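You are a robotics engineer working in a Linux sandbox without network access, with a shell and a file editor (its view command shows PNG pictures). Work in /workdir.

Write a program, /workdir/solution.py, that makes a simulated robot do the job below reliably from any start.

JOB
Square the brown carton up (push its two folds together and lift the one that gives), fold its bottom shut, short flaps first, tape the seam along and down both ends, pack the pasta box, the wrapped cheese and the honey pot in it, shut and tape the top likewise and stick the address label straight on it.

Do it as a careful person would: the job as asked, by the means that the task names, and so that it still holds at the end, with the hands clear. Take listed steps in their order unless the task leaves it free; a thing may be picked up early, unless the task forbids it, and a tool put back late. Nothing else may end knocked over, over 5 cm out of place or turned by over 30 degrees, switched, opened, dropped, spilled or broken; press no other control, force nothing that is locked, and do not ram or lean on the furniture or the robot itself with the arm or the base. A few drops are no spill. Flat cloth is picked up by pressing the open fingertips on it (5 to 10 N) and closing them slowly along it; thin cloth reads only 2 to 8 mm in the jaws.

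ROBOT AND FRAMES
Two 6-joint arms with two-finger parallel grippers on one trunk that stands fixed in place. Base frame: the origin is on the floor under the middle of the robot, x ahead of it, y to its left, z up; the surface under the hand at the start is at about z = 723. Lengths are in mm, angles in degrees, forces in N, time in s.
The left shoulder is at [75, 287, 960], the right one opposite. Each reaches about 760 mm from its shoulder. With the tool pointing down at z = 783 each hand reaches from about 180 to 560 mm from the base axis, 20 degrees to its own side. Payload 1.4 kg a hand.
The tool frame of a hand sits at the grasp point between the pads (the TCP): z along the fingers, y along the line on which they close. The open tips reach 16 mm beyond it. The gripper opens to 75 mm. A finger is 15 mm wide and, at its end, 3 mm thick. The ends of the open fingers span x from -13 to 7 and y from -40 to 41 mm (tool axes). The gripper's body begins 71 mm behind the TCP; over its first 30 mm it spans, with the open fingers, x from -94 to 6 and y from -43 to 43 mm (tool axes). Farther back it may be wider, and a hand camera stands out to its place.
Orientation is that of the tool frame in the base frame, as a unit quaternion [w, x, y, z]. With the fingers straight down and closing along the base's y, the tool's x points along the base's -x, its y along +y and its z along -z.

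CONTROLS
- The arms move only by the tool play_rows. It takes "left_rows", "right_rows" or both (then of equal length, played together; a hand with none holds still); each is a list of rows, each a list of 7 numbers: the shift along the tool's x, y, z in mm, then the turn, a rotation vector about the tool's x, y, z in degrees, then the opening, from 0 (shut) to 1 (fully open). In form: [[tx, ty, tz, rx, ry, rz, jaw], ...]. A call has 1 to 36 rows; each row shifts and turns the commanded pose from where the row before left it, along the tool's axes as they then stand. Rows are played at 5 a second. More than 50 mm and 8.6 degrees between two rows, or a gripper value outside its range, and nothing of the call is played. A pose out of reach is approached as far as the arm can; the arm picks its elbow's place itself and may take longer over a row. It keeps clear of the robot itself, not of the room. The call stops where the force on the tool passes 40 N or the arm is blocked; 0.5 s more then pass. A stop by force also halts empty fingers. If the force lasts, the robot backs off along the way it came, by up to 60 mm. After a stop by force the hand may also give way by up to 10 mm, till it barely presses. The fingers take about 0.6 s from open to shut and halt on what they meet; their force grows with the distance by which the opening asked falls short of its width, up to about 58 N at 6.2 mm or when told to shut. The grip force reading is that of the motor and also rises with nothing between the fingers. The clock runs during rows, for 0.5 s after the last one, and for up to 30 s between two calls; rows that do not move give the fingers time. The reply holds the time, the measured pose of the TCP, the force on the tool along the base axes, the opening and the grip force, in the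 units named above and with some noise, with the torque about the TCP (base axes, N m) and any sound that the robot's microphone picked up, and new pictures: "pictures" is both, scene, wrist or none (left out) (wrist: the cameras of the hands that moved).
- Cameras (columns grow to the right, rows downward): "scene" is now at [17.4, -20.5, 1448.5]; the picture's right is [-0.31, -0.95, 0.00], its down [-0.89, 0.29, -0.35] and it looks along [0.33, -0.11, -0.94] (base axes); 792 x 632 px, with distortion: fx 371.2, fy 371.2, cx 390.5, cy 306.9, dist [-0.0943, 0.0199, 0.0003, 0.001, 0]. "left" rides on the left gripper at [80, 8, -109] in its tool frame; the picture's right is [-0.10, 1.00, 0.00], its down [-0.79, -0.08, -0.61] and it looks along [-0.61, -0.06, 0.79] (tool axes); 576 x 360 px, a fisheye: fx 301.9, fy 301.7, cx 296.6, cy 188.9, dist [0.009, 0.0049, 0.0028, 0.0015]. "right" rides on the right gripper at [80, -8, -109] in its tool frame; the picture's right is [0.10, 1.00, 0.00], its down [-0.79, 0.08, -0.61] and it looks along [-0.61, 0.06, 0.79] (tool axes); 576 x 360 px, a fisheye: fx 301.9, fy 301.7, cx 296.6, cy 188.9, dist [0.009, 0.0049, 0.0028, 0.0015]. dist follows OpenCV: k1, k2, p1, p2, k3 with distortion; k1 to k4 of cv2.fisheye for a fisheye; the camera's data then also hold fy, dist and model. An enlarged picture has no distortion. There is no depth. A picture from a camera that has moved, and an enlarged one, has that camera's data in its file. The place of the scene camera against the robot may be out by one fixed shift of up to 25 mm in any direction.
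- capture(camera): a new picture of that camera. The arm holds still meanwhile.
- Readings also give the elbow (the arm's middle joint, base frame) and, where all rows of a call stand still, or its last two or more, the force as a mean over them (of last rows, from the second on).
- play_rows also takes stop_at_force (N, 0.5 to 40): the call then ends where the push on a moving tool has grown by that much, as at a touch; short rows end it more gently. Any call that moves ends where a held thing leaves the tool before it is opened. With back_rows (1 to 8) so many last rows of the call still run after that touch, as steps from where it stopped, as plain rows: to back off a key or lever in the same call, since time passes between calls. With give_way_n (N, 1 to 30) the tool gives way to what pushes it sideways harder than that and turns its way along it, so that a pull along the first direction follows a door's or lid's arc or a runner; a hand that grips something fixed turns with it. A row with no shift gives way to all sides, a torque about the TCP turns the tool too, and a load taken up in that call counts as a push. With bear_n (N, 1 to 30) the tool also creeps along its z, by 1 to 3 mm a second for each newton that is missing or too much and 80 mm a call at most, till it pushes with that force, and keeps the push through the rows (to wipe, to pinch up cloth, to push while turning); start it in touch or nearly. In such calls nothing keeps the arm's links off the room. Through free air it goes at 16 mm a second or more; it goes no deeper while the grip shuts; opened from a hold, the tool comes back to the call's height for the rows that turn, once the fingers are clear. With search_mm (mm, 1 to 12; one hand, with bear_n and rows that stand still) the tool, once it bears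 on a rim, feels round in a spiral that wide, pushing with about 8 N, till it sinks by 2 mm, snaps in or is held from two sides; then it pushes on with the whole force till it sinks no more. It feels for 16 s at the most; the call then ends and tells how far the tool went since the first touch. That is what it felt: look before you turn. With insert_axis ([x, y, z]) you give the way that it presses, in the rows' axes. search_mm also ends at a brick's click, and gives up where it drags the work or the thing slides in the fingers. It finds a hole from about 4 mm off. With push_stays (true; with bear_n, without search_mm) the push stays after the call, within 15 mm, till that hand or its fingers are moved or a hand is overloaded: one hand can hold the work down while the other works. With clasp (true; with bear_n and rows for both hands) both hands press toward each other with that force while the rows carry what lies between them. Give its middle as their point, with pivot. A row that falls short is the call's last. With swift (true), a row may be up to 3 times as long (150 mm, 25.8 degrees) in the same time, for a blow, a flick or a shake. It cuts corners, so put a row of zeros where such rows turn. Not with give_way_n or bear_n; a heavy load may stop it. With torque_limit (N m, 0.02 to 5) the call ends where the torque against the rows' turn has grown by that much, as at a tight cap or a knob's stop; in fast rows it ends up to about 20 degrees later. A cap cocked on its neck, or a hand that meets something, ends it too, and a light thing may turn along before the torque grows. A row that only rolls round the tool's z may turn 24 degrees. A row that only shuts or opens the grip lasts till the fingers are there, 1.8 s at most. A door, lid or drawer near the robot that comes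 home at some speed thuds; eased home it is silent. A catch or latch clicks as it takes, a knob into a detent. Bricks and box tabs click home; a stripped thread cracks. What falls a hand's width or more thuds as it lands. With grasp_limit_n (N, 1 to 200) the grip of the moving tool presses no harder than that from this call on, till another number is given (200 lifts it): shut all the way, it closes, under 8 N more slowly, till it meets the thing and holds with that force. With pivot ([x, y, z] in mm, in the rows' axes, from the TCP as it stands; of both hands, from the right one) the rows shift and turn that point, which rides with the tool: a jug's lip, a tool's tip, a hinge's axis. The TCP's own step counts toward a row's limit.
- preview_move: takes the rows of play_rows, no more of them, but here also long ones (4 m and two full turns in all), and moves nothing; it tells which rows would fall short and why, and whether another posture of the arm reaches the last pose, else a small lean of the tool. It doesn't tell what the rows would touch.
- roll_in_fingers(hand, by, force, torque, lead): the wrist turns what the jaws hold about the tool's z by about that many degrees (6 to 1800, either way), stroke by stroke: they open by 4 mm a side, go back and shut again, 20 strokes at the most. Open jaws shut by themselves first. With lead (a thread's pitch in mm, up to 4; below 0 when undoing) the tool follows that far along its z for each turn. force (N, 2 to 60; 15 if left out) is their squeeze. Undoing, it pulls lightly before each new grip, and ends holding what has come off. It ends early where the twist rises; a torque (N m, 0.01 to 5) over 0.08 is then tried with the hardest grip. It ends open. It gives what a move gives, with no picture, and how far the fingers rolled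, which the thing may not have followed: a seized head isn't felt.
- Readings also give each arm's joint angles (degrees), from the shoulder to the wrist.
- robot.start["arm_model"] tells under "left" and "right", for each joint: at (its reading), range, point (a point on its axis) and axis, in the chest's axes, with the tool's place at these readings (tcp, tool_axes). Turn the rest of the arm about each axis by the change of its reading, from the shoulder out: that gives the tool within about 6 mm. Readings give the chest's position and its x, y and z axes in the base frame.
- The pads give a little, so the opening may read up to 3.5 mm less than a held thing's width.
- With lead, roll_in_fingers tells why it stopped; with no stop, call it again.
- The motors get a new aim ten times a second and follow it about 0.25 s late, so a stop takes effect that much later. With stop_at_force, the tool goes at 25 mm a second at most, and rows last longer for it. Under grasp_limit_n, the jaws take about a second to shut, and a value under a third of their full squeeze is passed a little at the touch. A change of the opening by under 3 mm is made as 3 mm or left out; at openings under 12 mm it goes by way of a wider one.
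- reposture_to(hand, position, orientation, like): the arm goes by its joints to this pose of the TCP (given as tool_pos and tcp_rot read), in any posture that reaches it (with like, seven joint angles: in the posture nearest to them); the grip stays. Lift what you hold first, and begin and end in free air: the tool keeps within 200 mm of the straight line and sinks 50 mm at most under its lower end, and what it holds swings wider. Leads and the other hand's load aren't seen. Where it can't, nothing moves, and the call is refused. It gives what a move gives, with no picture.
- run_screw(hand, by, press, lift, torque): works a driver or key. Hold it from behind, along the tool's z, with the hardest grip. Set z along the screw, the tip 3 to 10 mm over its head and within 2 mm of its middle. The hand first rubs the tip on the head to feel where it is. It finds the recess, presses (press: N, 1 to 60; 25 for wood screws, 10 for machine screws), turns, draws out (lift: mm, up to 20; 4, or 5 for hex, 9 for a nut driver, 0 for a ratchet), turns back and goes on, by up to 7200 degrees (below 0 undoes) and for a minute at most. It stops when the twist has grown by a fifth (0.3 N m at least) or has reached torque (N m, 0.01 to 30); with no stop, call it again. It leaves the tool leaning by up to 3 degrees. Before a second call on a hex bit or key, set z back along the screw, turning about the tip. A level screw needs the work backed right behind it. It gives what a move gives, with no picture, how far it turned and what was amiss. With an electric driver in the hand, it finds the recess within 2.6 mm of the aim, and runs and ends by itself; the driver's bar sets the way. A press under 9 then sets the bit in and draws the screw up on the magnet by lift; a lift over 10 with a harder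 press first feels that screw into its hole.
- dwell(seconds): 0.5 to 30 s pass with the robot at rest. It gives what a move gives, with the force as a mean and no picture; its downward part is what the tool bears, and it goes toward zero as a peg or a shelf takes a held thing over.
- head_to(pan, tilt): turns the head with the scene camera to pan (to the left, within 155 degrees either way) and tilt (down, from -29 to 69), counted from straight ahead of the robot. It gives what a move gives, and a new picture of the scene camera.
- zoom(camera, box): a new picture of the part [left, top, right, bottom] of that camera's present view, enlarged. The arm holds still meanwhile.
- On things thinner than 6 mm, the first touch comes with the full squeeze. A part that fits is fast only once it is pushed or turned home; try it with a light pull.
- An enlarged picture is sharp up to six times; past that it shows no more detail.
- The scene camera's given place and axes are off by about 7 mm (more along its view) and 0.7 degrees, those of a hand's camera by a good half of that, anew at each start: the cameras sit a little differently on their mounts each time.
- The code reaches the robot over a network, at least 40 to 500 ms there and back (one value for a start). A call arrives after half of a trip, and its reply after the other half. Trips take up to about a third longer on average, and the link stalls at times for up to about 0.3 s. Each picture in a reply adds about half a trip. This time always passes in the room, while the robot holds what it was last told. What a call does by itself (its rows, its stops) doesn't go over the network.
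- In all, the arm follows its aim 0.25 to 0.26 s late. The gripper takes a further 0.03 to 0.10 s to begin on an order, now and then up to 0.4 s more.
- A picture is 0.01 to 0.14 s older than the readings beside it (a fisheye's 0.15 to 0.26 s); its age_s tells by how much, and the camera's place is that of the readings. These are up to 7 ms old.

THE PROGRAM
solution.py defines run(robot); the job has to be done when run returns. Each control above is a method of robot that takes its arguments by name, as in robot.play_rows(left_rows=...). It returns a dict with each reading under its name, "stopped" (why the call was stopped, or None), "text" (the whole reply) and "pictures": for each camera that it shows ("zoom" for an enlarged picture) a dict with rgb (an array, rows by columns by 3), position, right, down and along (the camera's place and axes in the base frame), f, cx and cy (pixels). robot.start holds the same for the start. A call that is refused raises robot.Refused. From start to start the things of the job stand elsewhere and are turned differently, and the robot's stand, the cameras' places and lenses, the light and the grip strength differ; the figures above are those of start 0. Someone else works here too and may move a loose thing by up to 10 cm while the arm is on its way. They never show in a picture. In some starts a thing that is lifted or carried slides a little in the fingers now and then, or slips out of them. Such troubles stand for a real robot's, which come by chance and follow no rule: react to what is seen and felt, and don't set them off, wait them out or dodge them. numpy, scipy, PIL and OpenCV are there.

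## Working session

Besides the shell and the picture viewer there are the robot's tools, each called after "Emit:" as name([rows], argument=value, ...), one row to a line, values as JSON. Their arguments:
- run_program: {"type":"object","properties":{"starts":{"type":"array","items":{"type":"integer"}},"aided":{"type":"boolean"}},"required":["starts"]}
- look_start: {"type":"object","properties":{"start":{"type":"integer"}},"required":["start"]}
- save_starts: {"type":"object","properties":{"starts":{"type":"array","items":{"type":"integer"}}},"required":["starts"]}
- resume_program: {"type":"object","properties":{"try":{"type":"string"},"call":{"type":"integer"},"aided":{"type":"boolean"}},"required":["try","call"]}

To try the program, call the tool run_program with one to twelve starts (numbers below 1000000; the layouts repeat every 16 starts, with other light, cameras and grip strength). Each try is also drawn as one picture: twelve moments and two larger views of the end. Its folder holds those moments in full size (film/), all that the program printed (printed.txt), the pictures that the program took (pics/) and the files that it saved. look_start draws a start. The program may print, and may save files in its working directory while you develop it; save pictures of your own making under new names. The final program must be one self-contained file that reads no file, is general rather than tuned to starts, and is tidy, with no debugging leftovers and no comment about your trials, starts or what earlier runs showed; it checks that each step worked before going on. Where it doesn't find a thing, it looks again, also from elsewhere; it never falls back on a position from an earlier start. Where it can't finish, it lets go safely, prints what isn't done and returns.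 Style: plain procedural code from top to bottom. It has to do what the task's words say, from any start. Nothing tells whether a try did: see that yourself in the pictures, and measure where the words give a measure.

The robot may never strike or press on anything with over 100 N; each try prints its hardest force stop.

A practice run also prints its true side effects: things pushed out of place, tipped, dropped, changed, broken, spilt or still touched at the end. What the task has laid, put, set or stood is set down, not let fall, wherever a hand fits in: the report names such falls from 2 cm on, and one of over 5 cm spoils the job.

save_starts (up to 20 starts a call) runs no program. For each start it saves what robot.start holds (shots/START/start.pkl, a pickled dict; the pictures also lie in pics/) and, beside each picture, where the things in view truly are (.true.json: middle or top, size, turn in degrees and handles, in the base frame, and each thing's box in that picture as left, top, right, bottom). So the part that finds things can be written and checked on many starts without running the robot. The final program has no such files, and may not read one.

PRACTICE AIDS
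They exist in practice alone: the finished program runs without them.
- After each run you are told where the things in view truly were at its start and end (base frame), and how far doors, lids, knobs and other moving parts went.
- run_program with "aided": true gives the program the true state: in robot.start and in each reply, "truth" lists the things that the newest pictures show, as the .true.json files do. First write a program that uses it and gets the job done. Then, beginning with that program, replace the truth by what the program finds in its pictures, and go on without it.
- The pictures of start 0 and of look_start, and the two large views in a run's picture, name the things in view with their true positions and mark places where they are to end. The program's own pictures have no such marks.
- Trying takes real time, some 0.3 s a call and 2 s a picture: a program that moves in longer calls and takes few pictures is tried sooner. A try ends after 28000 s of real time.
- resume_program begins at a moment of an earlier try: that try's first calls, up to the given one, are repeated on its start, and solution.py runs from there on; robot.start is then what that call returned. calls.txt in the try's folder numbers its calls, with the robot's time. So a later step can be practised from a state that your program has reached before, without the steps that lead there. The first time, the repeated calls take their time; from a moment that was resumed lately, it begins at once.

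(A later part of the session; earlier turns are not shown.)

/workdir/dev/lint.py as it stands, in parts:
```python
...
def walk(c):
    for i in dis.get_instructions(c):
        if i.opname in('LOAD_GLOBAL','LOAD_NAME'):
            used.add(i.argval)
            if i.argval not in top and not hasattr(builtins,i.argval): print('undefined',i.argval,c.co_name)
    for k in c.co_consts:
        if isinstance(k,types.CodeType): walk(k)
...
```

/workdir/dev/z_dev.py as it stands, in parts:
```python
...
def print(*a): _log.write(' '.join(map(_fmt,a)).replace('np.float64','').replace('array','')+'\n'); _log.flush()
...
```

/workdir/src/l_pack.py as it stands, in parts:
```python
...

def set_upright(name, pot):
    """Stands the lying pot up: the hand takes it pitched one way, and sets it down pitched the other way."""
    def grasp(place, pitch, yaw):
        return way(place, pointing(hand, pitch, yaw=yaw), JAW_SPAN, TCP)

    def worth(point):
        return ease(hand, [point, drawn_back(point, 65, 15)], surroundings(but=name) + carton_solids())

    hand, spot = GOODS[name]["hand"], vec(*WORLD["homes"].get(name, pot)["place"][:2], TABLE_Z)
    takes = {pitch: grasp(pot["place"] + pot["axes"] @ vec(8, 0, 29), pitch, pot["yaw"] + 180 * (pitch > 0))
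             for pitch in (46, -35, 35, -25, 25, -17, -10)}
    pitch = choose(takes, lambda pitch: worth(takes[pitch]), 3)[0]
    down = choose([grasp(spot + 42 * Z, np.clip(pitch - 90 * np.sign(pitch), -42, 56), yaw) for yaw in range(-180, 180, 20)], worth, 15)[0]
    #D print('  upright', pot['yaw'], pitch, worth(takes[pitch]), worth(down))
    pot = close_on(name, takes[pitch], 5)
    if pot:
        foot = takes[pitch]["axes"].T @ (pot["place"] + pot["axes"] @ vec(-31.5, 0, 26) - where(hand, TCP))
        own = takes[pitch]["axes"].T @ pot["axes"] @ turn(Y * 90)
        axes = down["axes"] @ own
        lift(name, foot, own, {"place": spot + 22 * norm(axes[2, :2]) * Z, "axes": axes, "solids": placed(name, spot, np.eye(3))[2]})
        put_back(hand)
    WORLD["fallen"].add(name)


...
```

```bash
cd /workdir && sed -i 's/set_upright(/raise_pot(/' src/l_pack.py && cat >> dev/mk.py <<'E'
import ast,collections,builtins,inspect
final=ast.parse(re.sub(r'(?m)^ *#D .*\n','',src)); tree=ast.parse(out)
for n,c in collections.Counter([f.name for f in final.body if isinstance(f,(ast.FunctionDef,ast.ClassDef))]+[t.id for a in final.body if isinstance(a,ast.Assign) for tt in a.targets for t in ast.walk(tt) if isinstance(t,ast.Name) and isinstance(t.ctx,ast.Store)]).items():
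    if c>1: print('DUPLICATE',n)
defs={f.name:f for f in tree.body if isinstance(f,ast.FunctionDef)}
glob_names=set(dir(builtins))|{n.id for a in tree.body if not isinstance(a,ast.FunctionDef) for n in ast.walk(a) if isinstance(n,ast.Name)}|set(defs)|{(a.asname or a.name) for i in ast.walk(tree) if isinstance(i,(ast.Import,ast.ImportFrom)) for a in i.names}|{c.name for c in tree.body if isinstance(c,ast.ClassDef)}
for f in [f for f in tree.body if isinstance(f,ast.FunctionDef)]:
    local={n.id for n in ast.walk(f) if isinstance(n,ast.Name) and isinstance(n.ctx,ast.Store)}|{n.arg for n in ast.walk(f) if isinstance(n,ast.arg)}|{n.name for n in ast.walk(f) if isinstance(n,(ast.FunctionDef,ast.ExceptHandler)) and n is not f}
    for n in ast.walk(f):
        if isinstance(n,ast.Name) and n.id not in local|glob_names: print('UNKNOWN',f.name,n.id)
        if isinstance(n,ast.Call) and isinstance(n.func,ast.Name) and n.func.id in defs and n.func.id not in local and not any(isinstance(a,ast.Starred) for a in n.args):
            a=defs[n.func.id].args; most=len(a.args); least=most-len(a.defaults); named={k.arg for k in n.keywords}
            if (len(n.args)>most and not a.vararg) or (None not in named and any(x.arg not in named for x in a.args[len(n.args):least])) or (not a.kwarg and named-{None}-{x.arg for x in a.args+a.kwonlyargs}): print('ARITY',f.name,n.func.id,n.lineno)
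E
python3 dev/mk.py; sed -n '/MARK survey/,/RETRY/p' runs/115_start97/log.txt | cut -c1-200; cat src/g_square.py
```

```text
MARK survey 67 t 128 01:18
  flat [ 382.  -109.8] 19.1 0.86 0.67 158
  folds 40 {'left': (([10., 25.,  0.]), 24), 'right': (([10., 15.,  0.]), 3)}
  flat [ 382.  -109.7] 19.1 0.85 0.61 151
  sq #77 -1.0 2 7 [-8.  4. -2.] [-10.  11.  -3.] 400.0 [-2. -4.  2.] | [ 369. -100.  730.] yaw -71 wall 2 B 0 -0 0 0 T 0 -0 0 0
  TEXT 78 stopped in row 8 (left hand): the force on the tool passed its limit at 40 N (the readings are from after the stop); the commanded pose is now the measured one
RETRY square_up 78 stopped in row 8 (left hand): the force on the tool passed its limit at 40 N (the readings are from after the 
# ---------------------------------------------------------------- squaring the carton up

ANCHOR, HOOK = vec(7, 3, 16), vec(7, -JAW_SPAN / 2, 16)
# A stance is a hand's pitch, roll and spin; an offset is a place along the folds.
STANCES = {"left": [vec(pitch, roll, spin) for spin in (0, -25, 25) for roll in (25, 15) for pitch in (10, 0, 20, 30)],
           "right": [vec(pitch, 15, 0) for pitch in (10, 0, 20, 30)]}
OFFSETS = (-10, -25, 10, -40, 25, 40)
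CARRYING = {"yaw": -10, "left": vec(15, 22, 0), "right": vec(15, 15, 0)}


def hold_at(base, yaw, **more):
    """How the lying carton is held: the middle of the wall that it lies on, its heading, the hands' stances,
    and how far the right finger is above its usual height and down the wall from the fold."""
    return {**CARRYING, "base": base, "yaw": yaw, "up": 0, "deep": 0, **more}


def lying_tube(hold, angle):
    """The carton on its side, opened by an angle."""
    axes = turn(Z * hold["yaw"]) @ ON_SIDE
    return carton_at(hold["base"] - axes[:, 0] * WIDTH / 2 * cos(angle), axes, shear=angle - 90)


def base_of(tube):
    return vec(*wall(tube, RIGHT)[0][:2], MAT_Z)


def anchor_way(hold, squeeze=0, out=0, up=0):
    """The shut left fingers at the carton's left fold, planted on the mat unless they are up."""
    left = turn(Z * hold["yaw"]) @ Y
    push = -squeeze * left if up else -0.72 * squeeze * left - (5 + 0.3 * squeeze) * Z
    return way(hold["base"] + left * (126 + out) + Z * up, pointing("left", *hold["left"], hold["yaw"]), 0, ANCHOR, push)


def hook_way(hold, angle, squeeze=0, out=0, up=0):
    """The open right fingers astride the right fold, squeezing it toward the left one."""
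    left = turn(Z * hold["yaw"]) @ Y
    tip = hold["base"] - 122 * left + 3.4 * Z + (160 - hold["deep"]) * (Z * sin(angle) - left * cos(angle))
    return way(tip - left * out + Z * (up + hold["up"]), pointing("right", *hold["right"], hold["yaw"]), JAW_SPAN, HOOK,
               squeeze * unit(hold["base"] + 122 * left - tip))


def flat_hold(flat, offset, **stances):
    return hold_at(flat["place"] + flat["axes"] @ vec(offset, 80, 0), flat["yaw"], **stances)


def raised(hold, angle):
    """The right hand pitches ahead as it goes up."""
    return {**hold, "right": hold["right"] + X * angle / 10}


def fold_stance(hand, flat, offset):
    """The best stance for a hand at its fold of the flat carton, and how well that suits it."""
    def ways(hold):
        if hand == "left":
            return [anchor_way(hold, 20, out=4), anchor_way(hold, up=45)]
        return [hook_way(hold, 2, 20, out=8, up=-4), hook_way(hold, 27), hook_way(raised(hold, 80), 80)]
    return choose(STANCES[hand], lambda stance: ease(hand, ways(flat_hold(flat, offset, **{hand: stance})), surroundings()))


def shove_flat(flat, hand):
    """Pushes the flat carton by a flap's edge, away from what stands too close on a hand's side."""
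    offset, _ = choose((-70, 70, -90, 90, -115, 115), lambda offset: fold_stance(hand, flat, offset)[1])
    hold = flat_hold(flat, offset, **{hand: fold_stance(hand, flat, offset)[0]})
    start = anchor_way(hold, out=3, up=3) if hand == "left" else hook_way(hold, 2, out=5, up=-5)
    inward = -SIDE[hand] * Y
    travel(hand, shifted(start, 60 * Z))
    move({hand: [shifted(start, 8 * Z)]}, mm=12)
    settle(hand)
    move({hand: [start, shifted(start, 50 * inward), shifted(start, 44 * inward + 10 * Z), shifted(start, 44 * inward + 90 * Z)]}, mm=9)
    park(hand)


def fold_hold(flat, first=0):
    """A hold at the folds that suits both hands, and the hand that has too little room there, if any."""
    offset, _ = choose(np.roll(OFFSETS, -first), lambda offset: min(fold_stance(hand, flat, offset)[1] for hand in SIDE), 6)
    plans = {hand: fold_stance(hand, flat, offset) for hand in SIDE}
    tight = min(SIDE, key=lambda hand: plans[hand][1])
    #D print('  folds', offset, {h: (p[0], round(p[1])) for h, p in plans.items()})
    return flat_hold(flat, offset, left=plans["left"][0], right=plans["right"][0]), tight if plans[tight][1] < 3 else None


def reach_folds(first):
    """Brings the fingers over the two folds of the flat carton."""
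    for _ in range(6):
        flat = WORLD["flat"] = look_at_flat(WORLD["flat"])
        hold, tight = fold_hold(flat, first)
        if tight:
            park()
            shove_flat(flat, tight)
            continue
        travel("left", anchor_way(hold, out=3, up=45), rest=0)
        travel("right", hook_way(hold, 2, out=8, up=40))
        if norm(look_at_flat(flat)["place"] - flat["place"]) < 5:
            return hold
    raise Trouble("the fingers find no room at the carton's folds")


def squeeze_folds(hold, angle, newtons, mm=8):
    """Pushes the folds together with the right one lifted to an angle; gives the span between the fingers."""
    move({"left": [anchor_way(hold, newtons)], "right": [hook_way(hold, angle, newtons)]}, mm=mm, rest=0.4)
    #D tell('sq', hold['up'], angle, newtons, off('left'), off('right'), norm(where("left", ANCHOR) - where("right", HOOK)), force('right'))
    return norm(where("left", ANCHOR) - where("right", HOOK))


def crack_open(hold):
    """Pushes the folds together and lifts the right one; tells whether the carton "opens", "holds" or the finger "slips"."""
    move({"left": [anchor_way(hold, out=3, up=7)]}, mm=10, rest=0.6)
    settle("left")
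    move({"left": [anchor_way(hold, out=2)] * 2, "right": [hook_way(hold, 2, out=8, up=up) for up in (10, 0)]}, mm=12, rest=0.6)
    settle("right", within=0.8)
    span, outcome = squeeze_folds(hold, 2, 7, 5), "slips"
    if span > 389 and span - squeeze_folds(hold, 2, 29) < 22:
        squeeze_folds(hold, 10, 29, 5)
        closer = span - squeeze_folds(hold, 27, 12)
        if 6 < closer < 28:
            return "opens"
        outcome = "holds" if -5 < closer <= 6 else "slips"
        squeeze_folds(hold, 8, 5)
    move({"left": [anchor_way(hold, out=3, up=up) for up in (3, 45)], "right": [hook_way(hold, 2, out=8, up=up) for up in (15, 50)]}, mm=12)
    return outcome


def raise_fold(hold, angle):
    """Lifts the right fold on from an angle till the carton is nearly square; gives the hold."""
    steps = [(now, np.interp(now, (27, 80), (12, 9))) for now in np.linspace(angle, 80, 7)]
    WORLD["carton"] = lying_tube(hold, 60)
    move({"left": [anchor_way(hold, newtons) for _, newtons in steps],
          "right": [hook_way(raised(hold, now), now, newtons) for now, newtons in steps]}, mm=10, rest=0.4)
    #D tell('open', off('left'), off('right'), force('right'))
    return raised(hold, 80)


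def open_flat():
    """Opens the flat carton between the hands; gives their hold.

    It opens best when pushed at its upper layer, so the right finger goes as high as it can without slipping over.
    """
    WORLD["carton"], up = None, -1.0
    for attempt in range(12):
        hold = {**reach_folds(attempt // 3), "up": up}
        outcome = crack_open(hold)
        if outcome == "opens":
            return raise_fold(hold, 32)
        up = wrapped(up + (1.1 if outcome == "holds" else -1.5) + 2, 9) - 2
    raise Trouble("the carton does not open")


def tube_station():
    """Where the carton has room to be leant over and stood up."""
    def room(hold):
        points = np.vstack([carton_edges(lying_tube(hold, angle), [(side, end) for side in range(4) for end in (-1, 1)])[0] for angle in (80, 136)])
        return gap_to_solids(np.column_stack([points, np.zeros(len(points))]), surroundings())
    return choose([hold_at(vec(x, y, MAT_Z), CARRYING["yaw"]) for y in range(0, -101, -10) for x in (465, 450)], room, 12)[0]


def carry_tube(hold):
    """Slides the carton, squeezed between the hands, to its station, sideways first; gives the hold as the fingers find it there."""
    station = {**tube_station(), "up": hold["up"], "deep": hold["deep"]}
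    steps = [{key: hold[key] + (station[key] - hold[key]) * t for key in hold} for t in np.linspace(0, 1, 5)]
    for step, t in zip(steps, (0, 0.4, 0.8, 1, 1)):
        step["base"][1] = hold["base"][1] + (station["base"][1] - hold["base"][1]) * t
    move({"left": [anchor_way(step, 9, up=10) for step in steps], "right": [hook_way(step, 80, 9) for step in steps]}, mm=9, deg=3, rest=0.6)
    anchor, hook = where("left", ANCHOR), where("right", HOOK)
    yaw = heading(anchor - hook) - 90
    #D tell('carried', station['base'], off('left'), off('right'), force('right'), yaw, norm((anchor - hook)[:2]))
    return {**station, "yaw": yaw, "base": vec(*anchor[:2], MAT_Z) - turn(Z * yaw) @ Y * 124}


def lean_tube(hold, angle):
    """Leans the carton's walls past upright for a while, so that they spring back to square."""
    left = turn(Z * hold["yaw"]) @ Y

    def pressed(now):
        return {**hook_way(hold, now), "push": 12 * (left * cos(now) - Z * sin(now)) + 5 * (left * sin(now) + Z * cos(now))}

    move({"left": [anchor_way(hold, out=12, up=14)], "right": [pressed(82)]}, mm=8)
    move({"left": [aim("left", -110 * aim("left")["axes"][:, 2])]})
    WORLD["carton"] = lying_tube(hold, 85)
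    park("left")
    #D tell('alone', off('right'), force('right'))
    move({"right": [pressed(now) for now in np.linspace(82, angle, 7)]}, mm=10)
    wait(14)
    #D tell('leant', angle, off('right'), force('right'))
    move({"right": [hook_way(hold, now, up=5) for now in np.linspace(angle, 85, 7)]}, mm=12)
    move({"right": [aim("right", 60 * Z)]})
    return look_at_carton(lying_tube(hold, 90), shear=8, flaps=3, or_else=[lying_tube(hold, now) for now in (50, 62, 74)])


def take_tube(tube):
    """Takes the open carton between the hands again."""
    hold, angle = hold_at(base_of(tube), yaw_of(tube), deep=15), 90 + tube["shear"]
    travel("left", anchor_way(hold, out=14, up=45), rest=0)
    travel("right", hook_way(hold, angle, out=14, up=50))
    move({"left": [anchor_way(hold, out=14, up=10), anchor_way(hold, 9, up=10)],
          "right": [hook_way(hold, angle, out=14, up=3), hook_way(hold, min(angle, 80), 9)]}, mm=9)
    return hold


def reopen(angle):
    """Opens the carton again when it has sunk back to an angle; gives the hold."""
    hold = {**fold_hold(WORLD["flat"])[0], "up": -9}
    travel("left", anchor_way(hold, out=12, up=45), rest=0)
    travel("right", hook_way(hold, angle, out=14, up=60))
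    move({"left": [anchor_way(hold, out=12, up=5), anchor_way(hold, out=6)], "right": [hook_way(hold, angle, out=14, up=up) for up in (10, 0)]}, mm=9)
    if squeeze_folds(hold, angle, 12) < norm(anchor_way(hold)["place"] - hook_way(hold, angle)["place"]) - 24:
        raise Trouble("a finger has slipped over its fold")
    return raise_fold({**hold, "up": -5}, angle + 4)


def take_and_open():
    """Takes the carton between the hands and opens it, however flat it lies; gives the hold."""
    tube = WORLD["carton"]
    if tube and tube["shear"] > -25:
        return take_tube(tube)
    if tube:
        axes = turn(Z * yaw_of(tube))
        WORLD["flat"] = {"place": base_of(tube) - 80 * axes[:, 1], "axes": axes, "yaw": yaw_of(tube)}
    return reopen(90 + tube["shear"]) if tube and tube["shear"] > -83 else open_flat()


def square_up():
    angle = 132
    for _ in range(4):
        shear = lean_tube(carry_tube(take_and_open()), angle)["shear"]
        if shear > -4:
            return
        angle = min(angle - 1.2 * shear, 152)
    if shear < -8:
        raise Trouble("the carton does not stay square")
```

Emit:
run_program(starts=[112,113,114,116,117,119,120,122,123,125,126,127], aided=true)

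```text
start 112: the program ran to its end; ended at 1443 s after 682 calls; force stops 0; side effects: none; picture: runs/116_start112/film.png
truly, at the start (base frame, mm): brown carton middle [355.0, -35.0, 725.0], turned -90.0 degrees; pasta box middle [340.0, 210.0, 750.0], turned -87.0 degrees; brown carton inside top [310.0, -35.0, 806.0], turned -90.0 degrees; wrapped cheese middle [230.0, 200.0, 740.0], turned -147.0 degrees; honey pot middle [317.0, -559.0, 751.0], turned -86.0 degrees; address label middle [480.0, 200.0, 795.0], turned -90.0 degrees; brown carton back wall middle [355.0, -195.0, 734.0], turned to 178.0 degrees (shut 90.0, open 0.0); brown carton back bottom flap middle [264.0, -195.0, 734.0], turned to 0.0 degrees (shut 90.0, open 0.0); brown carton back top flap middle [446.0, -195.0, 734.0], turned to 0.0 degrees (shut 90.0, open 0.0); label feeder middle [506.0, 200.0, 757.0], turned -90.0 degrees; brown carton left wall middle [355.0, 5.0, 731.0], turned to 2.0 degrees (shut 90.0, open 0.0); brown carton front bottom flap middle [264.0, -35.0, 725.0], turned to 0.0 degrees (shut 90.0, open 0.0); brown carton left top flap middle [442.0, 5.0, 731.0], turned to 0.0 degrees (shut 90.0, open 0.0); brown carton left bottom flap middle [268.0, 5.0, 731.0], turned to 0.0 degrees (shut 90.0, open 0.0); brown carton front top flap middle [446.0, -35.0, 725.0], turned to 0.0 degrees (shut 90.0, open 0.0); red tape gun middle [358.0, -420.0, 749.0], turned 0.0 degrees
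truly, at the end (base frame, mm): brown carton middle [484.0, 82.0, 775.0], turned 14.0 degrees; pasta box middle [529.0, -47.0, 759.0], turned 14.0 degrees; wrapped cheese middle [491.0, 19.0, 749.0], turned -167.0 degrees; address label middle [491.0, 39.0, 828.0], turned -77.0 degrees; red tape gun middle [361.0, -421.0, 749.0], turned 0.0 degrees; carton leaflet middle [649.0, -425.0, 853.0], turned -90.0 degrees
truly, parts that move: brown carton back wall turns from 90 (shut) to 0 (open) degrees: 178 at the start, 45 to 178 on the way, 89.2 at the end; brown carton back bottom flap turns from 90 (shut) to 0 (open) degrees: 0 at the start, -5.3 to 90.9 on the way, 90 at the end; brown carton back top flap turns from 90 (shut) to 0 (open) degrees: 0 at the start, -48 to 90.3 on the way, 90.1 at the end; brown carton left wall turns from 90 (shut) to 0 (open) degrees: 2 at the start, 2 to 135 on the way, 90.8 at the end; brown carton front bottom flap turns from 90 (shut) to 0 (open) degrees: 0 at the start, 0 to 90.8 on the way, 90 at the end; brown carton left top flap turns from 90 (shut) to 0 (open) degrees: 0 at the start, -1.5 to 161.7 on the way, 98.5 at the end; brown carton left bottom flap turns from 90 (shut) to 0 (open) degrees: 0 at the start, 0 to 161.3 on the way, 89.7 at the end; brown carton front top flap turns from 90 (shut) to 0 (open) degrees: 0 at the start, -51.2 to 90.6 on the way, 90.3 at the end

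start 113: the program ran to its end; ended at 1368 s after 668 calls; force stops 0; side effects: none; picture: runs/116_start113/film.png
truly, at the start (base frame, mm): brown carton middle [347.0, -33.0, 725.0], turned -71.0 degrees; pasta box middle [466.0, 379.0, 750.0], turned -25.0 degrees; brown carton inside top [305.0, -48.0, 806.0], turned -71.0 degrees; wrapped cheese middle [313.0, 285.0, 740.0], turned -74.0 degrees; honey pot middle [277.0, -519.0, 751.0], turned 102.0 degrees; address label middle [634.0, 184.0, 795.0], turned -87.0 degrees; brown carton front bottom flap middle [261.0, -63.0, 725.0], turned to 0.0 degrees (shut 90.0, open 0.0); brown carton left bottom flap middle [251.0, -24.0, 731.0], turned to 0.0 degrees (shut 90.0, open 0.0); brown carton left wall middle [334.0, 5.0, 731.0], turned to 2.0 degrees (shut 90.0, open 0.0); brown carton back bottom flap middle [314.0, -214.0, 734.0], turned to 0.0 degrees (shut 90.0, open 0.0); brown carton back wall middle [400.0, -184.0, 734.0], turned to 178.0 degrees (shut 90.0, open 0.0); brown carton front top flap middle [433.0, -3.0, 725.0], turned to 0.0 degrees (shut 90.0, open 0.0); brown carton left top flap middle [416.0, 34.0, 731.0], turned to 0.0 degrees (shut 90.0, open 0.0); brown carton back top flap middle [486.0, -154.0, 734.0], turned to 0.0 degrees (shut 90.0, open 0.0); red tape gun middle [406.0, -375.0, 749.0], turned 0.0 degrees
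truly, at the end (base frame, mm): brown carton middle [482.0, 81.0, 775.0], turned 16.0 degrees; pasta box middle [536.0, -45.0, 759.0], turned 16.0 degrees; wrapped cheese middle [495.0, 23.0, 750.0], turned 15.0 degrees; address label middle [490.0, 41.0, 828.0], turned -78.0 degrees; red tape gun middle [406.0, -376.0, 749.0], turned -1.0 degrees
truly, parts that move: brown carton front bottom flap turns from 90 (shut) to 0 (open) degrees: 0 at the start, 0 to 90.7 on the way, 90 at the end; brown carton left bottom flap turns from 90 (shut) to 0 (open) degrees: 0 at the start, 0 to 158.9 on the way, 89.7 at the end; brown carton left wall turns from 90 (shut) to 0 (open) degrees: 2 at the start, 2 to 135 on the way, 91.3 at the end; brown carton back bottom flap turns from 90 (shut) to 0 (open) degrees: 0 at the start, -6.5 to 90.6 on the way, 90 at the end; brown carton back wall turns from 90 (shut) to 0 (open) degrees: 178 at the start, 45 to 178 on the way, 88.7 at the end; brown carton front top flap turns from 90 (shut) to 0 (open) degrees: 0 at the start, -50 to 90.5 on the way, 90.3 at the end; brown carton left top flap turns from 90 (shut) to 0 (open) degrees: 0 at the start, -5.2 to 159.8 on the way, 97.4 at the end; brown carton back top flap turns from 90 (shut) to 0 (open) degrees: 0 at the start, -50.9 to 90.3 on the way, 90.1 at the end

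start 114: the program ran to its end; ended at 1527 s after 721 calls; force stops 0; side effects: none; picture: runs/116_start114/film.png
truly, at the start (base frame, mm): pasta box middle [483.0, 317.0, 750.0], turned 14.0 degrees; brown carton inside top [503.0, 112.0, 806.0], turned -116.0 degrees; wrapped cheese middle [380.0, 429.0, 740.0], turned -72.0 degrees; honey pot middle [539.0, -402.0, 751.0], turned 1.0 degrees; address label middle [729.0, 291.0, 795.0], turned -79.0 degrees; brown carton back bottom flap middle [392.0, -12.0, 734.0], turned to 0.0 degrees (shut 90.0, open 0.0); brown carton right bottom flap middle [378.0, -50.0, 728.0], turned to -0.0 degrees (shut 90.0, open 0.0); brown carton back wall middle [474.0, -52.0, 734.0], turned to 178.0 degrees (shut 90.0, open 0.0); brown carton left bottom flap middle [482.0, 166.0, 731.0], turned to 0.0 degrees (shut 90.0, open 0.0); brown carton front bottom flap middle [461.0, 132.0, 725.0], turned to 0.0 degrees (shut 90.0, open 0.0); brown carton back top flap middle [556.0, -91.0, 734.0], turned to 0.0 degrees (shut 90.0, open 0.0); brown carton left wall middle [561.0, 128.0, 731.0], turned to 2.0 degrees (shut 90.0, open 0.0); brown carton front top flap middle [626.0, 53.0, 725.0], turned to 0.0 degrees (shut 90.0, open 0.0)
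truly, at the end (base frame, mm): brown carton middle [491.0, 136.0, 775.0], turned 14.0 degrees; pasta box middle [546.0, 10.0, 759.0], turned 15.0 degrees; wrapped cheese middle [508.0, 78.0, 750.0], turned 15.0 degrees; address label middle [504.0, 96.0, 828.0], turned -78.0 degrees; red tape gun middle [519.0, -294.0, 749.0], turned -1.0 degrees
truly, parts that move: brown carton back bottom flap turns from 90 (shut) to 0 (open) degrees: 0 at the start, -4.8 to 90.6 on the way, 90 at the end; brown carton right bottom flap turns from 90 (shut) to 0 (open) degrees: -0 at the start, -0 to 161.4 on the way, 89.7 at the end; brown carton back wall turns from 90 (shut) to 0 (open) degrees: 178 at the start, 45 to 178 on the way, 91.4 at the end; brown carton left bottom flap turns from 90 (shut) to 0 (open) degrees: 0 at the start, 0 to 161.8 on the way, 89.7 at the end; brown carton front bottom flap turns from 90 (shut) to 0 (open) degrees: 0 at the start, 0 to 90.7 on the way, 90 at the end; brown carton back top flap turns from 90 (shut) to 0 (open) degrees: 0 at the start, -47.2 to 90.3 on the way, 90.1 at the end; brown carton left wall turns from 90 (shut) to 0 (open) degrees: 2 at the start, 2 to 135 on the way, 88.6 at the end; brown carton front top flap turns from 90 (shut) to 0 (open) degrees: 0 at the start, -49.7 to 90.6 on the way, 90.3 at the end

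start 116: the program ran to its end; ended at 1618 s after 680 calls; force stops 0; side effects: none; picture: runs/116_start116/film.png
truly, at the start (base frame, mm): brown carton middle [381.0, -36.0, 725.0], turned -99.0 degrees; pasta box middle [370.0, 260.0, 750.0], turned -82.0 degrees; brown carton inside top [337.0, -29.0, 806.0], turned -99.0 degrees; wrapped cheese middle [320.0, 406.0, 740.0], turned -13.0 degrees; honey pot middle [408.0, -543.0, 751.0], turned -33.0 degrees; address label middle [562.0, 274.0, 795.0], turned -70.0 degrees; brown carton front bottom flap middle [291.0, -22.0, 725.0], turned to 0.0 degrees (shut 90.0, open 0.0); brown carton left bottom flap middle [301.0, 17.0, 731.0], turned to 0.0 degrees (shut 90.0, open 0.0); brown carton left wall middle [387.0, 4.0, 731.0], turned to 2.0 degrees (shut 90.0, open 0.0); brown carton back bottom flap middle [267.0, -180.0, 734.0], turned to 0.0 degrees (shut 90.0, open 0.0); brown carton back wall middle [357.0, -194.0, 734.0], turned to 178.0 degrees (shut 90.0, open 0.0); brown carton front top flap middle [471.0, -49.0, 725.0], turned to 0.0 degrees (shut 90.0, open 0.0); brown carton left top flap middle [474.0, -9.0, 731.0], turned to 0.0 degrees (shut 90.0, open 0.0); brown carton back top flap middle [447.0, -207.0, 734.0], turned to 0.0 degrees (shut 90.0, open 0.0); label feeder middle [586.0, 283.0, 757.0], turned -70.0 degrees; red tape gun middle [398.0, -394.0, 749.0], turned 9.0 degrees
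truly, at the end (base frame, mm): brown carton middle [485.0, 79.0, 775.0], turned 13.0 degrees; pasta box middle [536.0, -49.0, 759.0], turned 13.0 degrees; wrapped cheese middle [498.0, 20.0, 750.0], turned 14.0 degrees; address label middle [496.0, 42.0, 828.0], turned -77.0 degrees; red tape gun middle [400.0, -410.0, 749.0], turned -1.0 degrees; label feeder middle [586.0, 283.0, 757.0], turned -70.0 degrees
truly, parts that move: brown carton front bottom flap turns from 90 (shut) to 0 (open) degrees: 0 at the start, 0 to 91 on the way, 90 at the end; brown carton left bottom flap turns from 90 (shut) to 0 (open) degrees: 0 at the start, 0 to 162.7 on the way, 89.7 at the end; brown carton left wall turns from 90 (shut) to 0 (open) degrees: 2 at the start, 2 to 135 on the way, 90.4 at the end; brown carton back bottom flap turns from 90 (shut) to 0 (open) degrees: 0 at the start, -5.3 to 90.8 on the way, 90 at the end; brown carton back wall turns from 90 (shut) to 0 (open) degrees: 178 at the start, 45 to 178 on the way, 89.6 at the end; brown carton front top flap turns from 90 (shut) to 0 (open) degrees: 0 at the start, -50.9 to 90.6 on the way, 90.3 at the end; brown carton left top flap turns from 90 (shut) to 0 (open) degrees: 0 at the start, -1.9 to 159.6 on the way, 97.3 at the end; brown carton back top flap turns from 90 (shut) to 0 (open) degrees: 0 at the start, -52.4 to 90.3 on the way, 90.1 at the end

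start 117: the program ran to its end; ended at 1417 s after 705 calls; force stops 0; side effects: none; picture: runs/116_start117/film.png
truly, at the start (base frame, mm): brown carton middle [347.0, 25.0, 725.0], turned -69.0 degrees; pasta box middle [386.0, 385.0, 750.0], turned -60.0 degrees; brown carton inside top [306.0, 9.0, 806.0], turned -69.0 degrees; wrapped cheese middle [281.0, 316.0, 740.0], turned -72.0 degrees; honey pot middle [280.0, -481.0, 751.0], turned 53.0 degrees; address label middle [569.0, 311.0, 795.0], turned -81.0 degrees; brown carton left top flap middle [414.0, 94.0, 731.0], turned to 0.0 degrees (shut 90.0, open 0.0); brown carton left wall middle [333.0, 62.0, 731.0], turned to 2.0 degrees (shut 90.0, open 0.0); brown carton back bottom flap middle [321.0, -157.0, 734.0], turned to 0.0 degrees (shut 90.0, open 0.0); brown carton front bottom flap middle [262.0, -8.0, 725.0], turned to 0.0 degrees (shut 90.0, open 0.0); brown carton front top flap middle [432.0, 58.0, 725.0], turned to 0.0 degrees (shut 90.0, open 0.0); brown carton left bottom flap middle [251.0, 30.0, 731.0], turned to 0.0 degrees (shut 90.0, open 0.0); brown carton back wall middle [406.0, -124.0, 734.0], turned to 178.0 degrees (shut 90.0, open 0.0); label feeder middle [595.0, 315.0, 757.0], turned -81.0 degrees; brown carton back top flap middle [491.0, -91.0, 734.0], turned to 0.0 degrees (shut 90.0, open 0.0); red tape gun middle [411.0, -343.0, 749.0], turned -4.0 degrees
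truly, at the end (base frame, mm): brown carton middle [493.0, 129.0, 775.0], turned 15.0 degrees; pasta box middle [549.0, 3.0, 759.0], turned 15.0 degrees; wrapped cheese middle [510.0, 71.0, 750.0], turned 15.0 degrees; address label middle [503.0, 90.0, 828.0], turned -75.0 degrees; red tape gun middle [410.0, -343.0, 749.0], turned -4.0 degrees; label feeder middle [595.0, 315.0, 757.0], turned -81.0 degrees
truly, parts that move: brown carton left top flap turns from 90 (shut) to 0 (open) degrees: 0 at the start, -2 to 156.1 on the way, 95.1 at the end; brown carton left wall turns from 90 (shut) to 0 (open) degrees: 2 at the start, 2 to 135 on the way, 89.5 at the end; brown carton back bottom flap turns from 90 (shut) to 0 (open) degrees: 0 at the start, -5.5 to 91 on the way, 90 at the end; brown carton front bottom flap turns from 90 (shut) to 0 (open) degrees: 0 at the start, 0 to 91 on the way, 90 at the end; brown carton front top flap turns from 90 (shut) to 0 (open) degrees: 0 at the start, -50 to 90.5 on the way, 90.3 at the end; brown carton left bottom flap turns from 90 (shut) to 0 (open) degrees: 0 at the start, 0 to 163.6 on the way, 89.7 at the end; brown carton back wall turns from 90 (shut) to 0 (open) degrees: 178 at the start, 45 to 178 on the way, 90.5 at the end; brown carton back top flap turns from 90 (shut) to 0 (open) degrees: 0 at the start, -49.7 to 90.3 on the way, 90.1 at the end

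start 119: the program ran to its end; ended at 1481 s after 682 calls; force stops 1, the hardest at 40 N; side effects: none; picture: runs/116_start119/film.png
truly, at the start (base frame, mm): brown carton middle [317.0, 16.0, 725.0], turned -84.0 degrees; pasta box middle [403.0, 271.0, 750.0], turned 16.0 degrees; brown carton inside top [273.0, 11.0, 806.0], turned -84.0 degrees; wrapped cheese middle [271.0, 322.0, 740.0], turned -164.0 degrees; honey pot middle [339.0, -452.0, 751.0], turned 59.0 degrees; address label middle [564.0, 333.0, 795.0], turned -112.0 degrees; brown carton back bottom flap middle [243.0, -153.0, 734.0], turned to 0.0 degrees (shut 90.0, open 0.0); brown carton left wall middle [313.0, 56.0, 731.0], turned to 2.0 degrees (shut 90.0, open 0.0); brown carton left top flap middle [400.0, 65.0, 731.0], turned to 0.0 degrees (shut 90.0, open 0.0); brown carton back wall middle [334.0, -143.0, 734.0], turned to 178.0 degrees (shut 90.0, open 0.0); brown carton front bottom flap middle [226.0, 6.0, 725.0], turned to 0.0 degrees (shut 90.0, open 0.0); brown carton left bottom flap middle [226.0, 47.0, 731.0], turned to 0.0 degrees (shut 90.0, open 0.0); brown carton front top flap middle [408.0, 26.0, 725.0], turned to 0.0 degrees (shut 90.0, open 0.0); brown carton back top flap middle [425.0, -133.0, 734.0], turned to 0.0 degrees (shut 90.0, open 0.0); label feeder middle [588.0, 324.0, 757.0], turned -112.0 degrees; red tape gun middle [408.0, -320.0, 749.0], turned 0.0 degrees
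truly, at the end (base frame, mm): brown carton middle [499.0, 131.0, 775.0], turned 17.0 degrees; pasta box middle [553.0, 5.0, 759.0], turned 16.0 degrees; wrapped cheese middle [509.0, 71.0, 750.0], turned -164.0 degrees; address label middle [509.0, 89.0, 828.0], turned -74.0 degrees; red tape gun middle [407.0, -319.0, 749.0], turned -1.0 degrees; label feeder middle [588.0, 324.0, 757.0], turned -112.0 degrees
truly, parts that move: brown carton back bottom flap turns from 90 (shut) to 0 (open) degrees: 0 at the start, -5.2 to 90.8 on the way, 90 at the end; brown carton left wall turns from 90 (shut) to 0 (open) degrees: 2 at the start, 2 to 135 on the way, 90.9 at the end; brown carton left top flap turns from 90 (shut) to 0 (open) degrees: 0 at the start, 0 to 163.5 on the way, 99.5 at the end; brown carton back wall turns from 90 (shut) to 0 (open) degrees: 178 at the start, 45 to 178 on the way, 89.1 at the end; brown carton front bottom flap turns from 90 (shut) to 0 (open) degrees: 0 at the start, 0 to 90.9 on the way, 90 at the end; brown carton left bottom flap turns from 90 (shut) to 0 (open) degrees: 0 at the start, -1.3 to 161.9 on the way, 89.7 at the end; brown carton front top flap turns from 90 (shut) to 0 (open) degrees: 0 at the start, -50.2 to 90.6 on the way, 90.3 at the end; brown carton back top flap turns from 90 (shut) to 0 (open) degrees: 0 at the start, -50.6 to 90.3 on the way, 90.1 at the end

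start 120: the program ran to its end; ended at 1370 s after 637 calls; force stops 0; side effects: none; picture: runs/116_start120/film.png
truly, at the start (base frame, mm): brown carton middle [505.0, 115.0, 725.0], turned -90.0 degrees; pasta box middle [392.0, 477.0, 750.0], turned -6.0 degrees; brown carton inside top [460.0, 115.0, 806.0], turned -90.0 degrees; wrapped cheese middle [414.0, 325.0, 740.0], turned -175.0 degrees; honey pot middle [376.0, -453.0, 751.0], turned 50.0 degrees; address label middle [630.0, 350.0, 795.0], turned -90.0 degrees; brown carton back bottom flap middle [414.0, -45.0, 734.0], turned to 0.0 degrees (shut 90.0, open 0.0); brown carton right bottom flap middle [418.0, -85.0, 728.0], turned to -0.0 degrees (shut 90.0, open 0.0); brown carton front bottom flap middle [414.0, 115.0, 725.0], turned to 0.0 degrees (shut 90.0, open 0.0); brown carton left bottom flap middle [418.0, 155.0, 731.0], turned to 0.0 degrees (shut 90.0, open 0.0); brown carton back wall middle [505.0, -45.0, 734.0], turned to 178.0 degrees (shut 90.0, open 0.0); brown carton left wall middle [505.0, 155.0, 731.0], turned to 2.0 degrees (shut 90.0, open 0.0); brown carton back top flap middle [596.0, -45.0, 734.0], turned to 0.0 degrees (shut 90.0, open 0.0); red tape gun middle [508.0, -270.0, 749.0], turned 0.0 degrees; brown carton front top flap middle [596.0, 115.0, 725.0], turned to 0.0 degrees (shut 90.0, open 0.0); brown carton left top flap middle [592.0, 155.0, 731.0], turned to 0.0 degrees (shut 90.0, open 0.0)
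truly, at the end (base frame, mm): brown carton middle [480.0, 137.0, 775.0], turned 16.0 degrees; pasta box middle [533.0, 11.0, 759.0], turned 16.0 degrees; wrapped cheese middle [495.0, 77.0, 750.0], turned -164.0 degrees; address label middle [491.0, 99.0, 828.0], turned -74.0 degrees; red tape gun middle [508.0, -270.0, 749.0], turned 0.0 degrees
truly, parts that move: brown carton back bottom flap turns from 90 (shut) to 0 (open) degrees: 0 at the start, -5.1 to 90.9 on the way, 90 at the end; brown carton right bottom flap turns from 90 (shut) to 0 (open) degrees: -0 at the start, -0 to 161.1 on the way, 89.7 at the end; brown carton front bottom flap turns from 90 (shut) to 0 (open) degrees: 0 at the start, -0.1 to 90.9 on the way, 90 at the end; brown carton left bottom flap turns from 90 (shut) to 0 (open) degrees: 0 at the start, 0 to 163.1 on the way, 89.7 at the end; brown carton back wall turns from 90 (shut) to 0 (open) degrees: 178 at the start, 45 to 178 on the way, 89.6 at the end; brown carton left wall turns from 90 (shut) to 0 (open) degrees: 2 at the start, 2 to 135 on the way, 90.4 at the end; brown carton back top flap turns from 90 (shut) to 0 (open) degrees: 0 at the start, -50.7 to 90.3 on the way, 90.1 at the end; brown carton front top flap turns from 90 (shut) to 0 (open) degrees: 0 at the start, -52.9 to 90.6 on the way, 90.3 at the end

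start 122: the program ran to its end; ended at 1525 s after 684 calls; force stops 0; side effects: none; picture: runs/116_start122/film.png
truly, at the start (base frame, mm): pasta box middle [517.0, 396.0, 750.0], turned 133.0 degrees; brown carton inside top [407.0, 114.0, 806.0], turned -91.0 degrees; wrapped cheese middle [321.0, 364.0, 740.0], turned 144.0 degrees; honey pot middle [398.0, -456.0, 751.0], turned 46.0 degrees; address label middle [665.0, 279.0, 795.0], turned -112.0 degrees; brown carton back bottom flap middle [356.0, -45.0, 734.0], turned to 0.0 degrees (shut 90.0, open 0.0); brown carton left bottom flap middle [365.0, 155.0, 731.0], turned to 0.0 degrees (shut 90.0, open 0.0); brown carton back wall middle [448.0, -47.0, 734.0], turned to 178.0 degrees (shut 90.0, open 0.0); brown carton front bottom flap middle [360.0, 115.0, 725.0], turned to 0.0 degrees (shut 90.0, open 0.0); brown carton left wall middle [452.0, 153.0, 731.0], turned to 2.0 degrees (shut 90.0, open 0.0); brown carton back top flap middle [539.0, -50.0, 734.0], turned to 0.0 degrees (shut 90.0, open 0.0); brown carton left top flap middle [540.0, 150.0, 731.0], turned to 0.0 degrees (shut 90.0, open 0.0); brown carton front top flap middle [543.0, 110.0, 725.0], turned to 0.0 degrees (shut 90.0, open 0.0); red tape gun middle [443.0, -330.0, 749.0], turned 4.0 degrees; label feeder middle [689.0, 269.0, 757.0], turned -112.0 degrees
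truly, at the end (base frame, mm): brown carton middle [482.0, 135.0, 775.0], turned 17.0 degrees; pasta box middle [543.0, 12.0, 759.0], turned -163.0 degrees; wrapped cheese middle [499.0, 75.0, 750.0], turned -163.0 degrees; address label middle [497.0, 98.0, 828.0], turned -73.0 degrees; red tape gun middle [443.0, -331.0, 749.0], turned 3.0 degrees
truly, parts that move: brown carton back bottom flap turns from 90 (shut) to 0 (open) degrees: 0 at the start, -4.3 to 90.7 on the way, 90 at the end; brown carton left bottom flap turns from 90 (shut) to 0 (open) degrees: 0 at the start, -0.1 to 161 on the way, 89.7 at the end; brown carton back wall turns from 90 (shut) to 0 (open) degrees: 178 at the start, 45 to 178 on the way, 91.3 at the end; brown carton front bottom flap turns from 90 (shut) to 0 (open) degrees: 0 at the start, 0 to 90.7 on the way, 90 at the end; brown carton left wall turns from 90 (shut) to 0 (open) degrees: 2 at the start, 2 to 135 on the way, 88.7 at the end; brown carton back top flap turns from 90 (shut) to 0 (open) degrees: 0 at the start, -49.4 to 90.3 on the way, 90.1 at the end; brown carton left top flap turns from 90 (shut) to 0 (open) degrees: 0 at the start, -1.5 to 162.4 on the way, 99.1 at the end; brown carton front top flap turns from 90 (shut) to 0 (open) degrees: 0 at the start, -51.6 to 90.6 on the way, 90.3 at the end

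start 123: the program ran to its end; ended at 1350 s after 652 calls; force stops 0; side effects: none; picture: runs/116_start123/film.png
truly, at the start (base frame, mm): brown carton middle [423.0, 155.0, 725.0], turned -75.0 degrees; pasta box middle [380.0, 426.0, 750.0], turned 135.0 degrees; brown carton inside top [380.0, 144.0, 806.0], turned -75.0 degrees; wrapped cheese middle [404.0, 553.0, 740.0], turned 29.0 degrees; honey pot middle [355.0, -373.0, 751.0], turned -99.0 degrees; address label middle [521.0, 421.0, 795.0], turned -115.0 degrees; brown carton back bottom flap middle [376.0, -23.0, 734.0], turned to 0.0 degrees (shut 90.0, open 0.0); brown carton front bottom flap middle [334.0, 131.0, 725.0], turned to 0.0 degrees (shut 90.0, open 0.0); brown carton left bottom flap middle [328.0, 171.0, 731.0], turned to 0.0 degrees (shut 90.0, open 0.0); brown carton back wall middle [464.0, 1.0, 734.0], turned to 178.0 degrees (shut 90.0, open 0.0); brown carton left wall middle [412.0, 194.0, 731.0], turned to 2.0 degrees (shut 90.0, open 0.0); red tape gun middle [400.0, -229.0, 749.0], turned 3.0 degrees; brown carton back top flap middle [552.0, 24.0, 734.0], turned to 0.0 degrees (shut 90.0, open 0.0); label feeder middle [545.0, 410.0, 757.0], turned -115.0 degrees; brown carton front top flap middle [511.0, 179.0, 725.0], turned to 0.0 degrees (shut 90.0, open 0.0); brown carton left top flap middle [497.0, 216.0, 731.0], turned to 0.0 degrees (shut 90.0, open 0.0)
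truly, at the end (base frame, mm): brown carton middle [491.0, 144.0, 775.0], turned 17.0 degrees; pasta box middle [548.0, 19.0, 759.0], turned -163.0 degrees; wrapped cheese middle [504.0, 84.0, 750.0], turned 17.0 degrees; address label middle [502.0, 103.0, 828.0], turned -71.0 degrees; label feeder middle [545.0, 410.0, 757.0], turned -115.0 degrees; red tape gun middle [398.0, -227.0, 749.0], turned 2.0 degrees
truly, parts that move: brown carton back bottom flap turns from 90 (shut) to 0 (open) degrees: 0 at the start, -5.2 to 90.7 on the way, 90 at the end; brown carton front bottom flap turns from 90 (shut) to 0 (open) degrees: 0 at the start, 0 to 90.8 on the way, 90 at the end; brown carton left bottom flap turns from 90 (shut) to 0 (open) degrees: 0 at the start, 0 to 161 on the way, 89.7 at the end; brown carton back wall turns from 90 (shut) to 0 (open) degrees: 178 at the start, 45 to 178 on the way, 89 at the end; brown carton left wall turns from 90 (shut) to 0 (open) degrees: 2 at the start, 2 to 135 on the way, 91 at the end; brown carton back top flap turns from 90 (shut) to 0 (open) degrees: 0 at the start, -52.4 to 90.3 on the way, 90.2 at the end; brown carton front top flap turns from 90 (shut) to 0 (open) degrees: 0 at the start, -52.5 to 90.6 on the way, 90.3 at the end; brown carton left top flap turns from 90 (shut) to 0 (open) degrees: 0 at the start, -4.2 to 161.5 on the way, 98.5 at the end

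start 125: the program ran to its end; ended at 1554 s after 690 calls; force stops 0; side effects: none; picture: runs/116_start125/film.png
truly, at the start (base frame, mm): brown carton middle [455.0, 65.0, 725.0], turned -90.0 degrees; pasta box middle [471.0, 286.0, 750.0], turned 88.0 degrees; brown carton inside top [410.0, 65.0, 806.0], turned -90.0 degrees; wrapped cheese middle [341.0, 289.0, 740.0], turned 23.0 degrees; honey pot middle [375.0, -431.0, 751.0], turned 39.0 degrees; address label middle [580.0, 300.0, 795.0], turned -90.0 degrees; brown carton back bottom flap middle [364.0, -95.0, 734.0], turned to 0.0 degrees (shut 90.0, open 0.0); brown carton front bottom flap middle [364.0, 65.0, 725.0], turned to 0.0 degrees (shut 90.0, open 0.0); brown carton left bottom flap middle [368.0, 105.0, 731.0], turned to 0.0 degrees (shut 90.0, open 0.0); brown carton back wall middle [455.0, -95.0, 734.0], turned to 178.0 degrees (shut 90.0, open 0.0); brown carton left wall middle [455.0, 105.0, 731.0], turned to 2.0 degrees (shut 90.0, open 0.0); brown carton back top flap middle [546.0, -95.0, 734.0], turned to 0.0 degrees (shut 90.0, open 0.0); brown carton front top flap middle [546.0, 65.0, 725.0], turned to 0.0 degrees (shut 90.0, open 0.0); brown carton left top flap middle [542.0, 105.0, 731.0], turned to 0.0 degrees (shut 90.0, open 0.0); red tape gun middle [458.0, -320.0, 749.0], turned 0.0 degrees
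truly, at the end (base frame, mm): brown carton middle [501.0, 130.0, 775.0], turned 11.0 degrees; pasta box middle [543.0, 0.0, 759.0], turned 11.0 degrees; wrapped cheese middle [510.0, 69.0, 750.0], turned 11.0 degrees; address label middle [506.0, 89.0, 828.0], turned -79.0 degrees; red tape gun middle [459.0, -318.0, 749.0], turned 0.0 degrees; label feeder middle [606.0, 300.0, 757.0], turned -90.0 degrees
truly, parts that move: brown carton back bottom flap turns from 90 (shut) to 0 (open) degrees: 0 at the start, -5.3 to 90.7 on the way, 90 at the end; brown carton front bottom flap turns from 90 (shut) to 0 (open) degrees: 0 at the start, 0 to 90.9 on the way, 90 at the end; brown carton left bottom flap turns from 90 (shut) to 0 (open) degrees: 0 at the start, -1 to 159.4 on the way, 89.7 at the end; brown carton back wall turns from 90 (shut) to 0 (open) degrees: 178 at the start, 45 to 178 on the way, 89.5 at the end; brown carton left wall turns from 90 (shut) to 0 (open) degrees: 2 at the start, 2 to 135 on the way, 90.5 at the end; brown carton back top flap turns from 90 (shut) to 0 (open) degrees: 0 at the start, -50.3 to 90.3 on the way, 90.1 at the end; brown carton front top flap turns from 90 (shut) to 0 (open) degrees: 0 at the start, -46.4 to 90.4 on the way, 90.3 at the end; brown carton left top flap turns from 90 (shut) to 0 (open) degrees: 0 at the start, -5.5 to 161.8 on the way, 98.8 at the end

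start 126: the program ran to its end; ended at 1378 s after 693 calls; force stops 0; side effects: none; picture: runs/116_start126/film.png
truly, at the start (base frame, mm): brown carton middle [405.0, 65.0, 725.0], turned -90.0 degrees; pasta box middle [424.0, 338.0, 750.0], turned 160.0 degrees; brown carton inside top [360.0, 65.0, 806.0], turned -90.0 degrees; wrapped cheese middle [283.0, 407.0, 740.0], turned 38.0 degrees; honey pot middle [325.0, -448.0, 751.0], turned -25.0 degrees; address label middle [530.0, 300.0, 795.0], turned -90.0 degrees; brown carton back bottom flap middle [314.0, -95.0, 734.0], turned to 0.0 degrees (shut 90.0, open 0.0); brown carton back wall middle [405.0, -95.0, 734.0], turned to 178.0 degrees (shut 90.0, open 0.0); brown carton back top flap middle [496.0, -95.0, 734.0], turned to 0.0 degrees (shut 90.0, open 0.0); brown carton front bottom flap middle [314.0, 65.0, 725.0], turned to 0.0 degrees (shut 90.0, open 0.0); brown carton left bottom flap middle [318.0, 105.0, 731.0], turned to 0.0 degrees (shut 90.0, open 0.0); brown carton left wall middle [405.0, 105.0, 731.0], turned to 2.0 degrees (shut 90.0, open 0.0); label feeder middle [556.0, 300.0, 757.0], turned -90.0 degrees; brown carton front top flap middle [496.0, 65.0, 725.0], turned to 0.0 degrees (shut 90.0, open 0.0); red tape gun middle [408.0, -320.0, 749.0], turned 0.0 degrees; brown carton left top flap middle [492.0, 105.0, 731.0], turned to 0.0 degrees (shut 90.0, open 0.0)
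truly, at the end (base frame, mm): brown carton middle [506.0, 136.0, 775.0], turned 14.0 degrees; pasta box middle [561.0, 9.0, 759.0], turned -166.0 degrees; wrapped cheese middle [522.0, 76.0, 750.0], turned 14.0 degrees; address label middle [521.0, 97.0, 828.0], turned -76.0 degrees; red tape gun middle [412.0, -321.0, 749.0], turned -1.0 degrees; label feeder middle [556.0, 300.0, 757.0], turned -90.0 degrees
truly, parts that move: brown carton back bottom flap turns from 90 (shut) to 0 (open) degrees: 0 at the start, -5.5 to 90.7 on the way, 90 at the end; brown carton back wall turns from 90 (shut) to 0 (open) degrees: 178 at the start, 45 to 178 on the way, 92.2 at the end; brown carton back top flap turns from 90 (shut) to 0 (open) degrees: 0 at the start, -51.1 to 90.3 on the way, 90.2 at the end; brown carton front bottom flap turns from 90 (shut) to 0 (open) degrees: 0 at the start, 0 to 90.7 on the way, 90 at the end; brown carton left bottom flap turns from 90 (shut) to 0 (open) degrees: 0 at the start, -0.8 to 162 on the way, 89.7 at the end; brown carton left wall turns from 90 (shut) to 0 (open) degrees: 2 at the start, 2 to 135 on the way, 87.8 at the end; brown carton front top flap turns from 90 (shut) to 0 (open) degrees: 0 at the start, -51.3 to 90.5 on the way, 90.3 at the end; brown carton left top flap turns from 90 (shut) to 0 (open) degrees: 0 at the start, -4.6 to 165.5 on the way, 100.6 at the end

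start 127: the program ran to its end; ended at 1573 s after 677 calls; force stops 0; side effects: none; picture: runs/116_start127/film.png
truly, at the start (base frame, mm): brown carton middle [434.0, 109.0, 725.0], turned -98.0 degrees; pasta box middle [294.0, 333.0, 750.0], turned 56.0 degrees; brown carton inside top [389.0, 115.0, 806.0], turned -98.0 degrees; wrapped cheese middle [317.0, 467.0, 740.0], turned -90.0 degrees; honey pot middle [435.0, -445.0, 751.0], turned 113.0 degrees; address label middle [511.0, 359.0, 795.0], turned -82.0 degrees; brown carton back bottom flap middle [322.0, -37.0, 734.0], turned to 0.0 degrees (shut 90.0, open 0.0); brown carton back wall middle [412.0, -49.0, 734.0], turned to 178.0 degrees (shut 90.0, open 0.0); brown carton front bottom flap middle [343.0, 121.0, 725.0], turned to 0.0 degrees (shut 90.0, open 0.0); brown carton left bottom flap middle [352.0, 160.0, 731.0], turned to 0.0 degrees (shut 90.0, open 0.0); brown carton back top flap middle [503.0, -62.0, 734.0], turned to 0.0 degrees (shut 90.0, open 0.0); brown carton left wall middle [439.0, 149.0, 731.0], turned to 2.0 degrees (shut 90.0, open 0.0); brown carton front top flap middle [524.0, 97.0, 725.0], turned to 0.0 degrees (shut 90.0, open 0.0); brown carton left top flap middle [526.0, 137.0, 731.0], turned to 0.0 degrees (shut 90.0, open 0.0); red tape gun middle [429.0, -296.0, 749.0], turned -1.0 degrees
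truly, at the end (base frame, mm): brown carton middle [488.0, 138.0, 775.0], turned 17.0 degrees; pasta box middle [544.0, 13.0, 759.0], turned 17.0 degrees; wrapped cheese middle [504.0, 78.0, 750.0], turned -163.0 degrees; address label middle [495.0, 99.0, 828.0], turned -73.0 degrees; label feeder middle [537.0, 363.0, 757.0], turned -82.0 degrees; red tape gun middle [433.0, -296.0, 749.0], turned -2.0 degrees
truly, parts that move: brown carton back bottom flap turns from 90 (shut) to 0 (open) degrees: 0 at the start, -5.7 to 90.9 on the way, 90 at the end; brown carton back wall turns from 90 (shut) to 0 (open) degrees: 178 at the start, 45 to 178 on the way, 89.8 at the end; brown carton front bottom flap turns from 90 (shut) to 0 (open) degrees: 0 at the start, 0 to 91 on the way, 90 at the end; brown carton left bottom flap turns from 90 (shut) to 0 (open) degrees: 0 at the start, -1.1 to 162.1 on the way, 89.7 at the end; brown carton back top flap turns from 90 (shut) to 0 (open) degrees: 0 at the start, -52.2 to 90.3 on the way, 90.1 at the end; brown carton left wall turns from 90 (shut) to 0 (open) degrees: 2 at the start, 2 to 135 on the way, 90.2 at the end; brown carton front top flap turns from 90 (shut) to 0 (open) degrees: 0 at the start, -47.8 to 90.6 on the way, 90.3 at the end; brown carton left top flap turns from 90 (shut) to 0 (open) degrees: 0 at the start, -1.5 to 160.9 on the way, 98.2 at the end
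```

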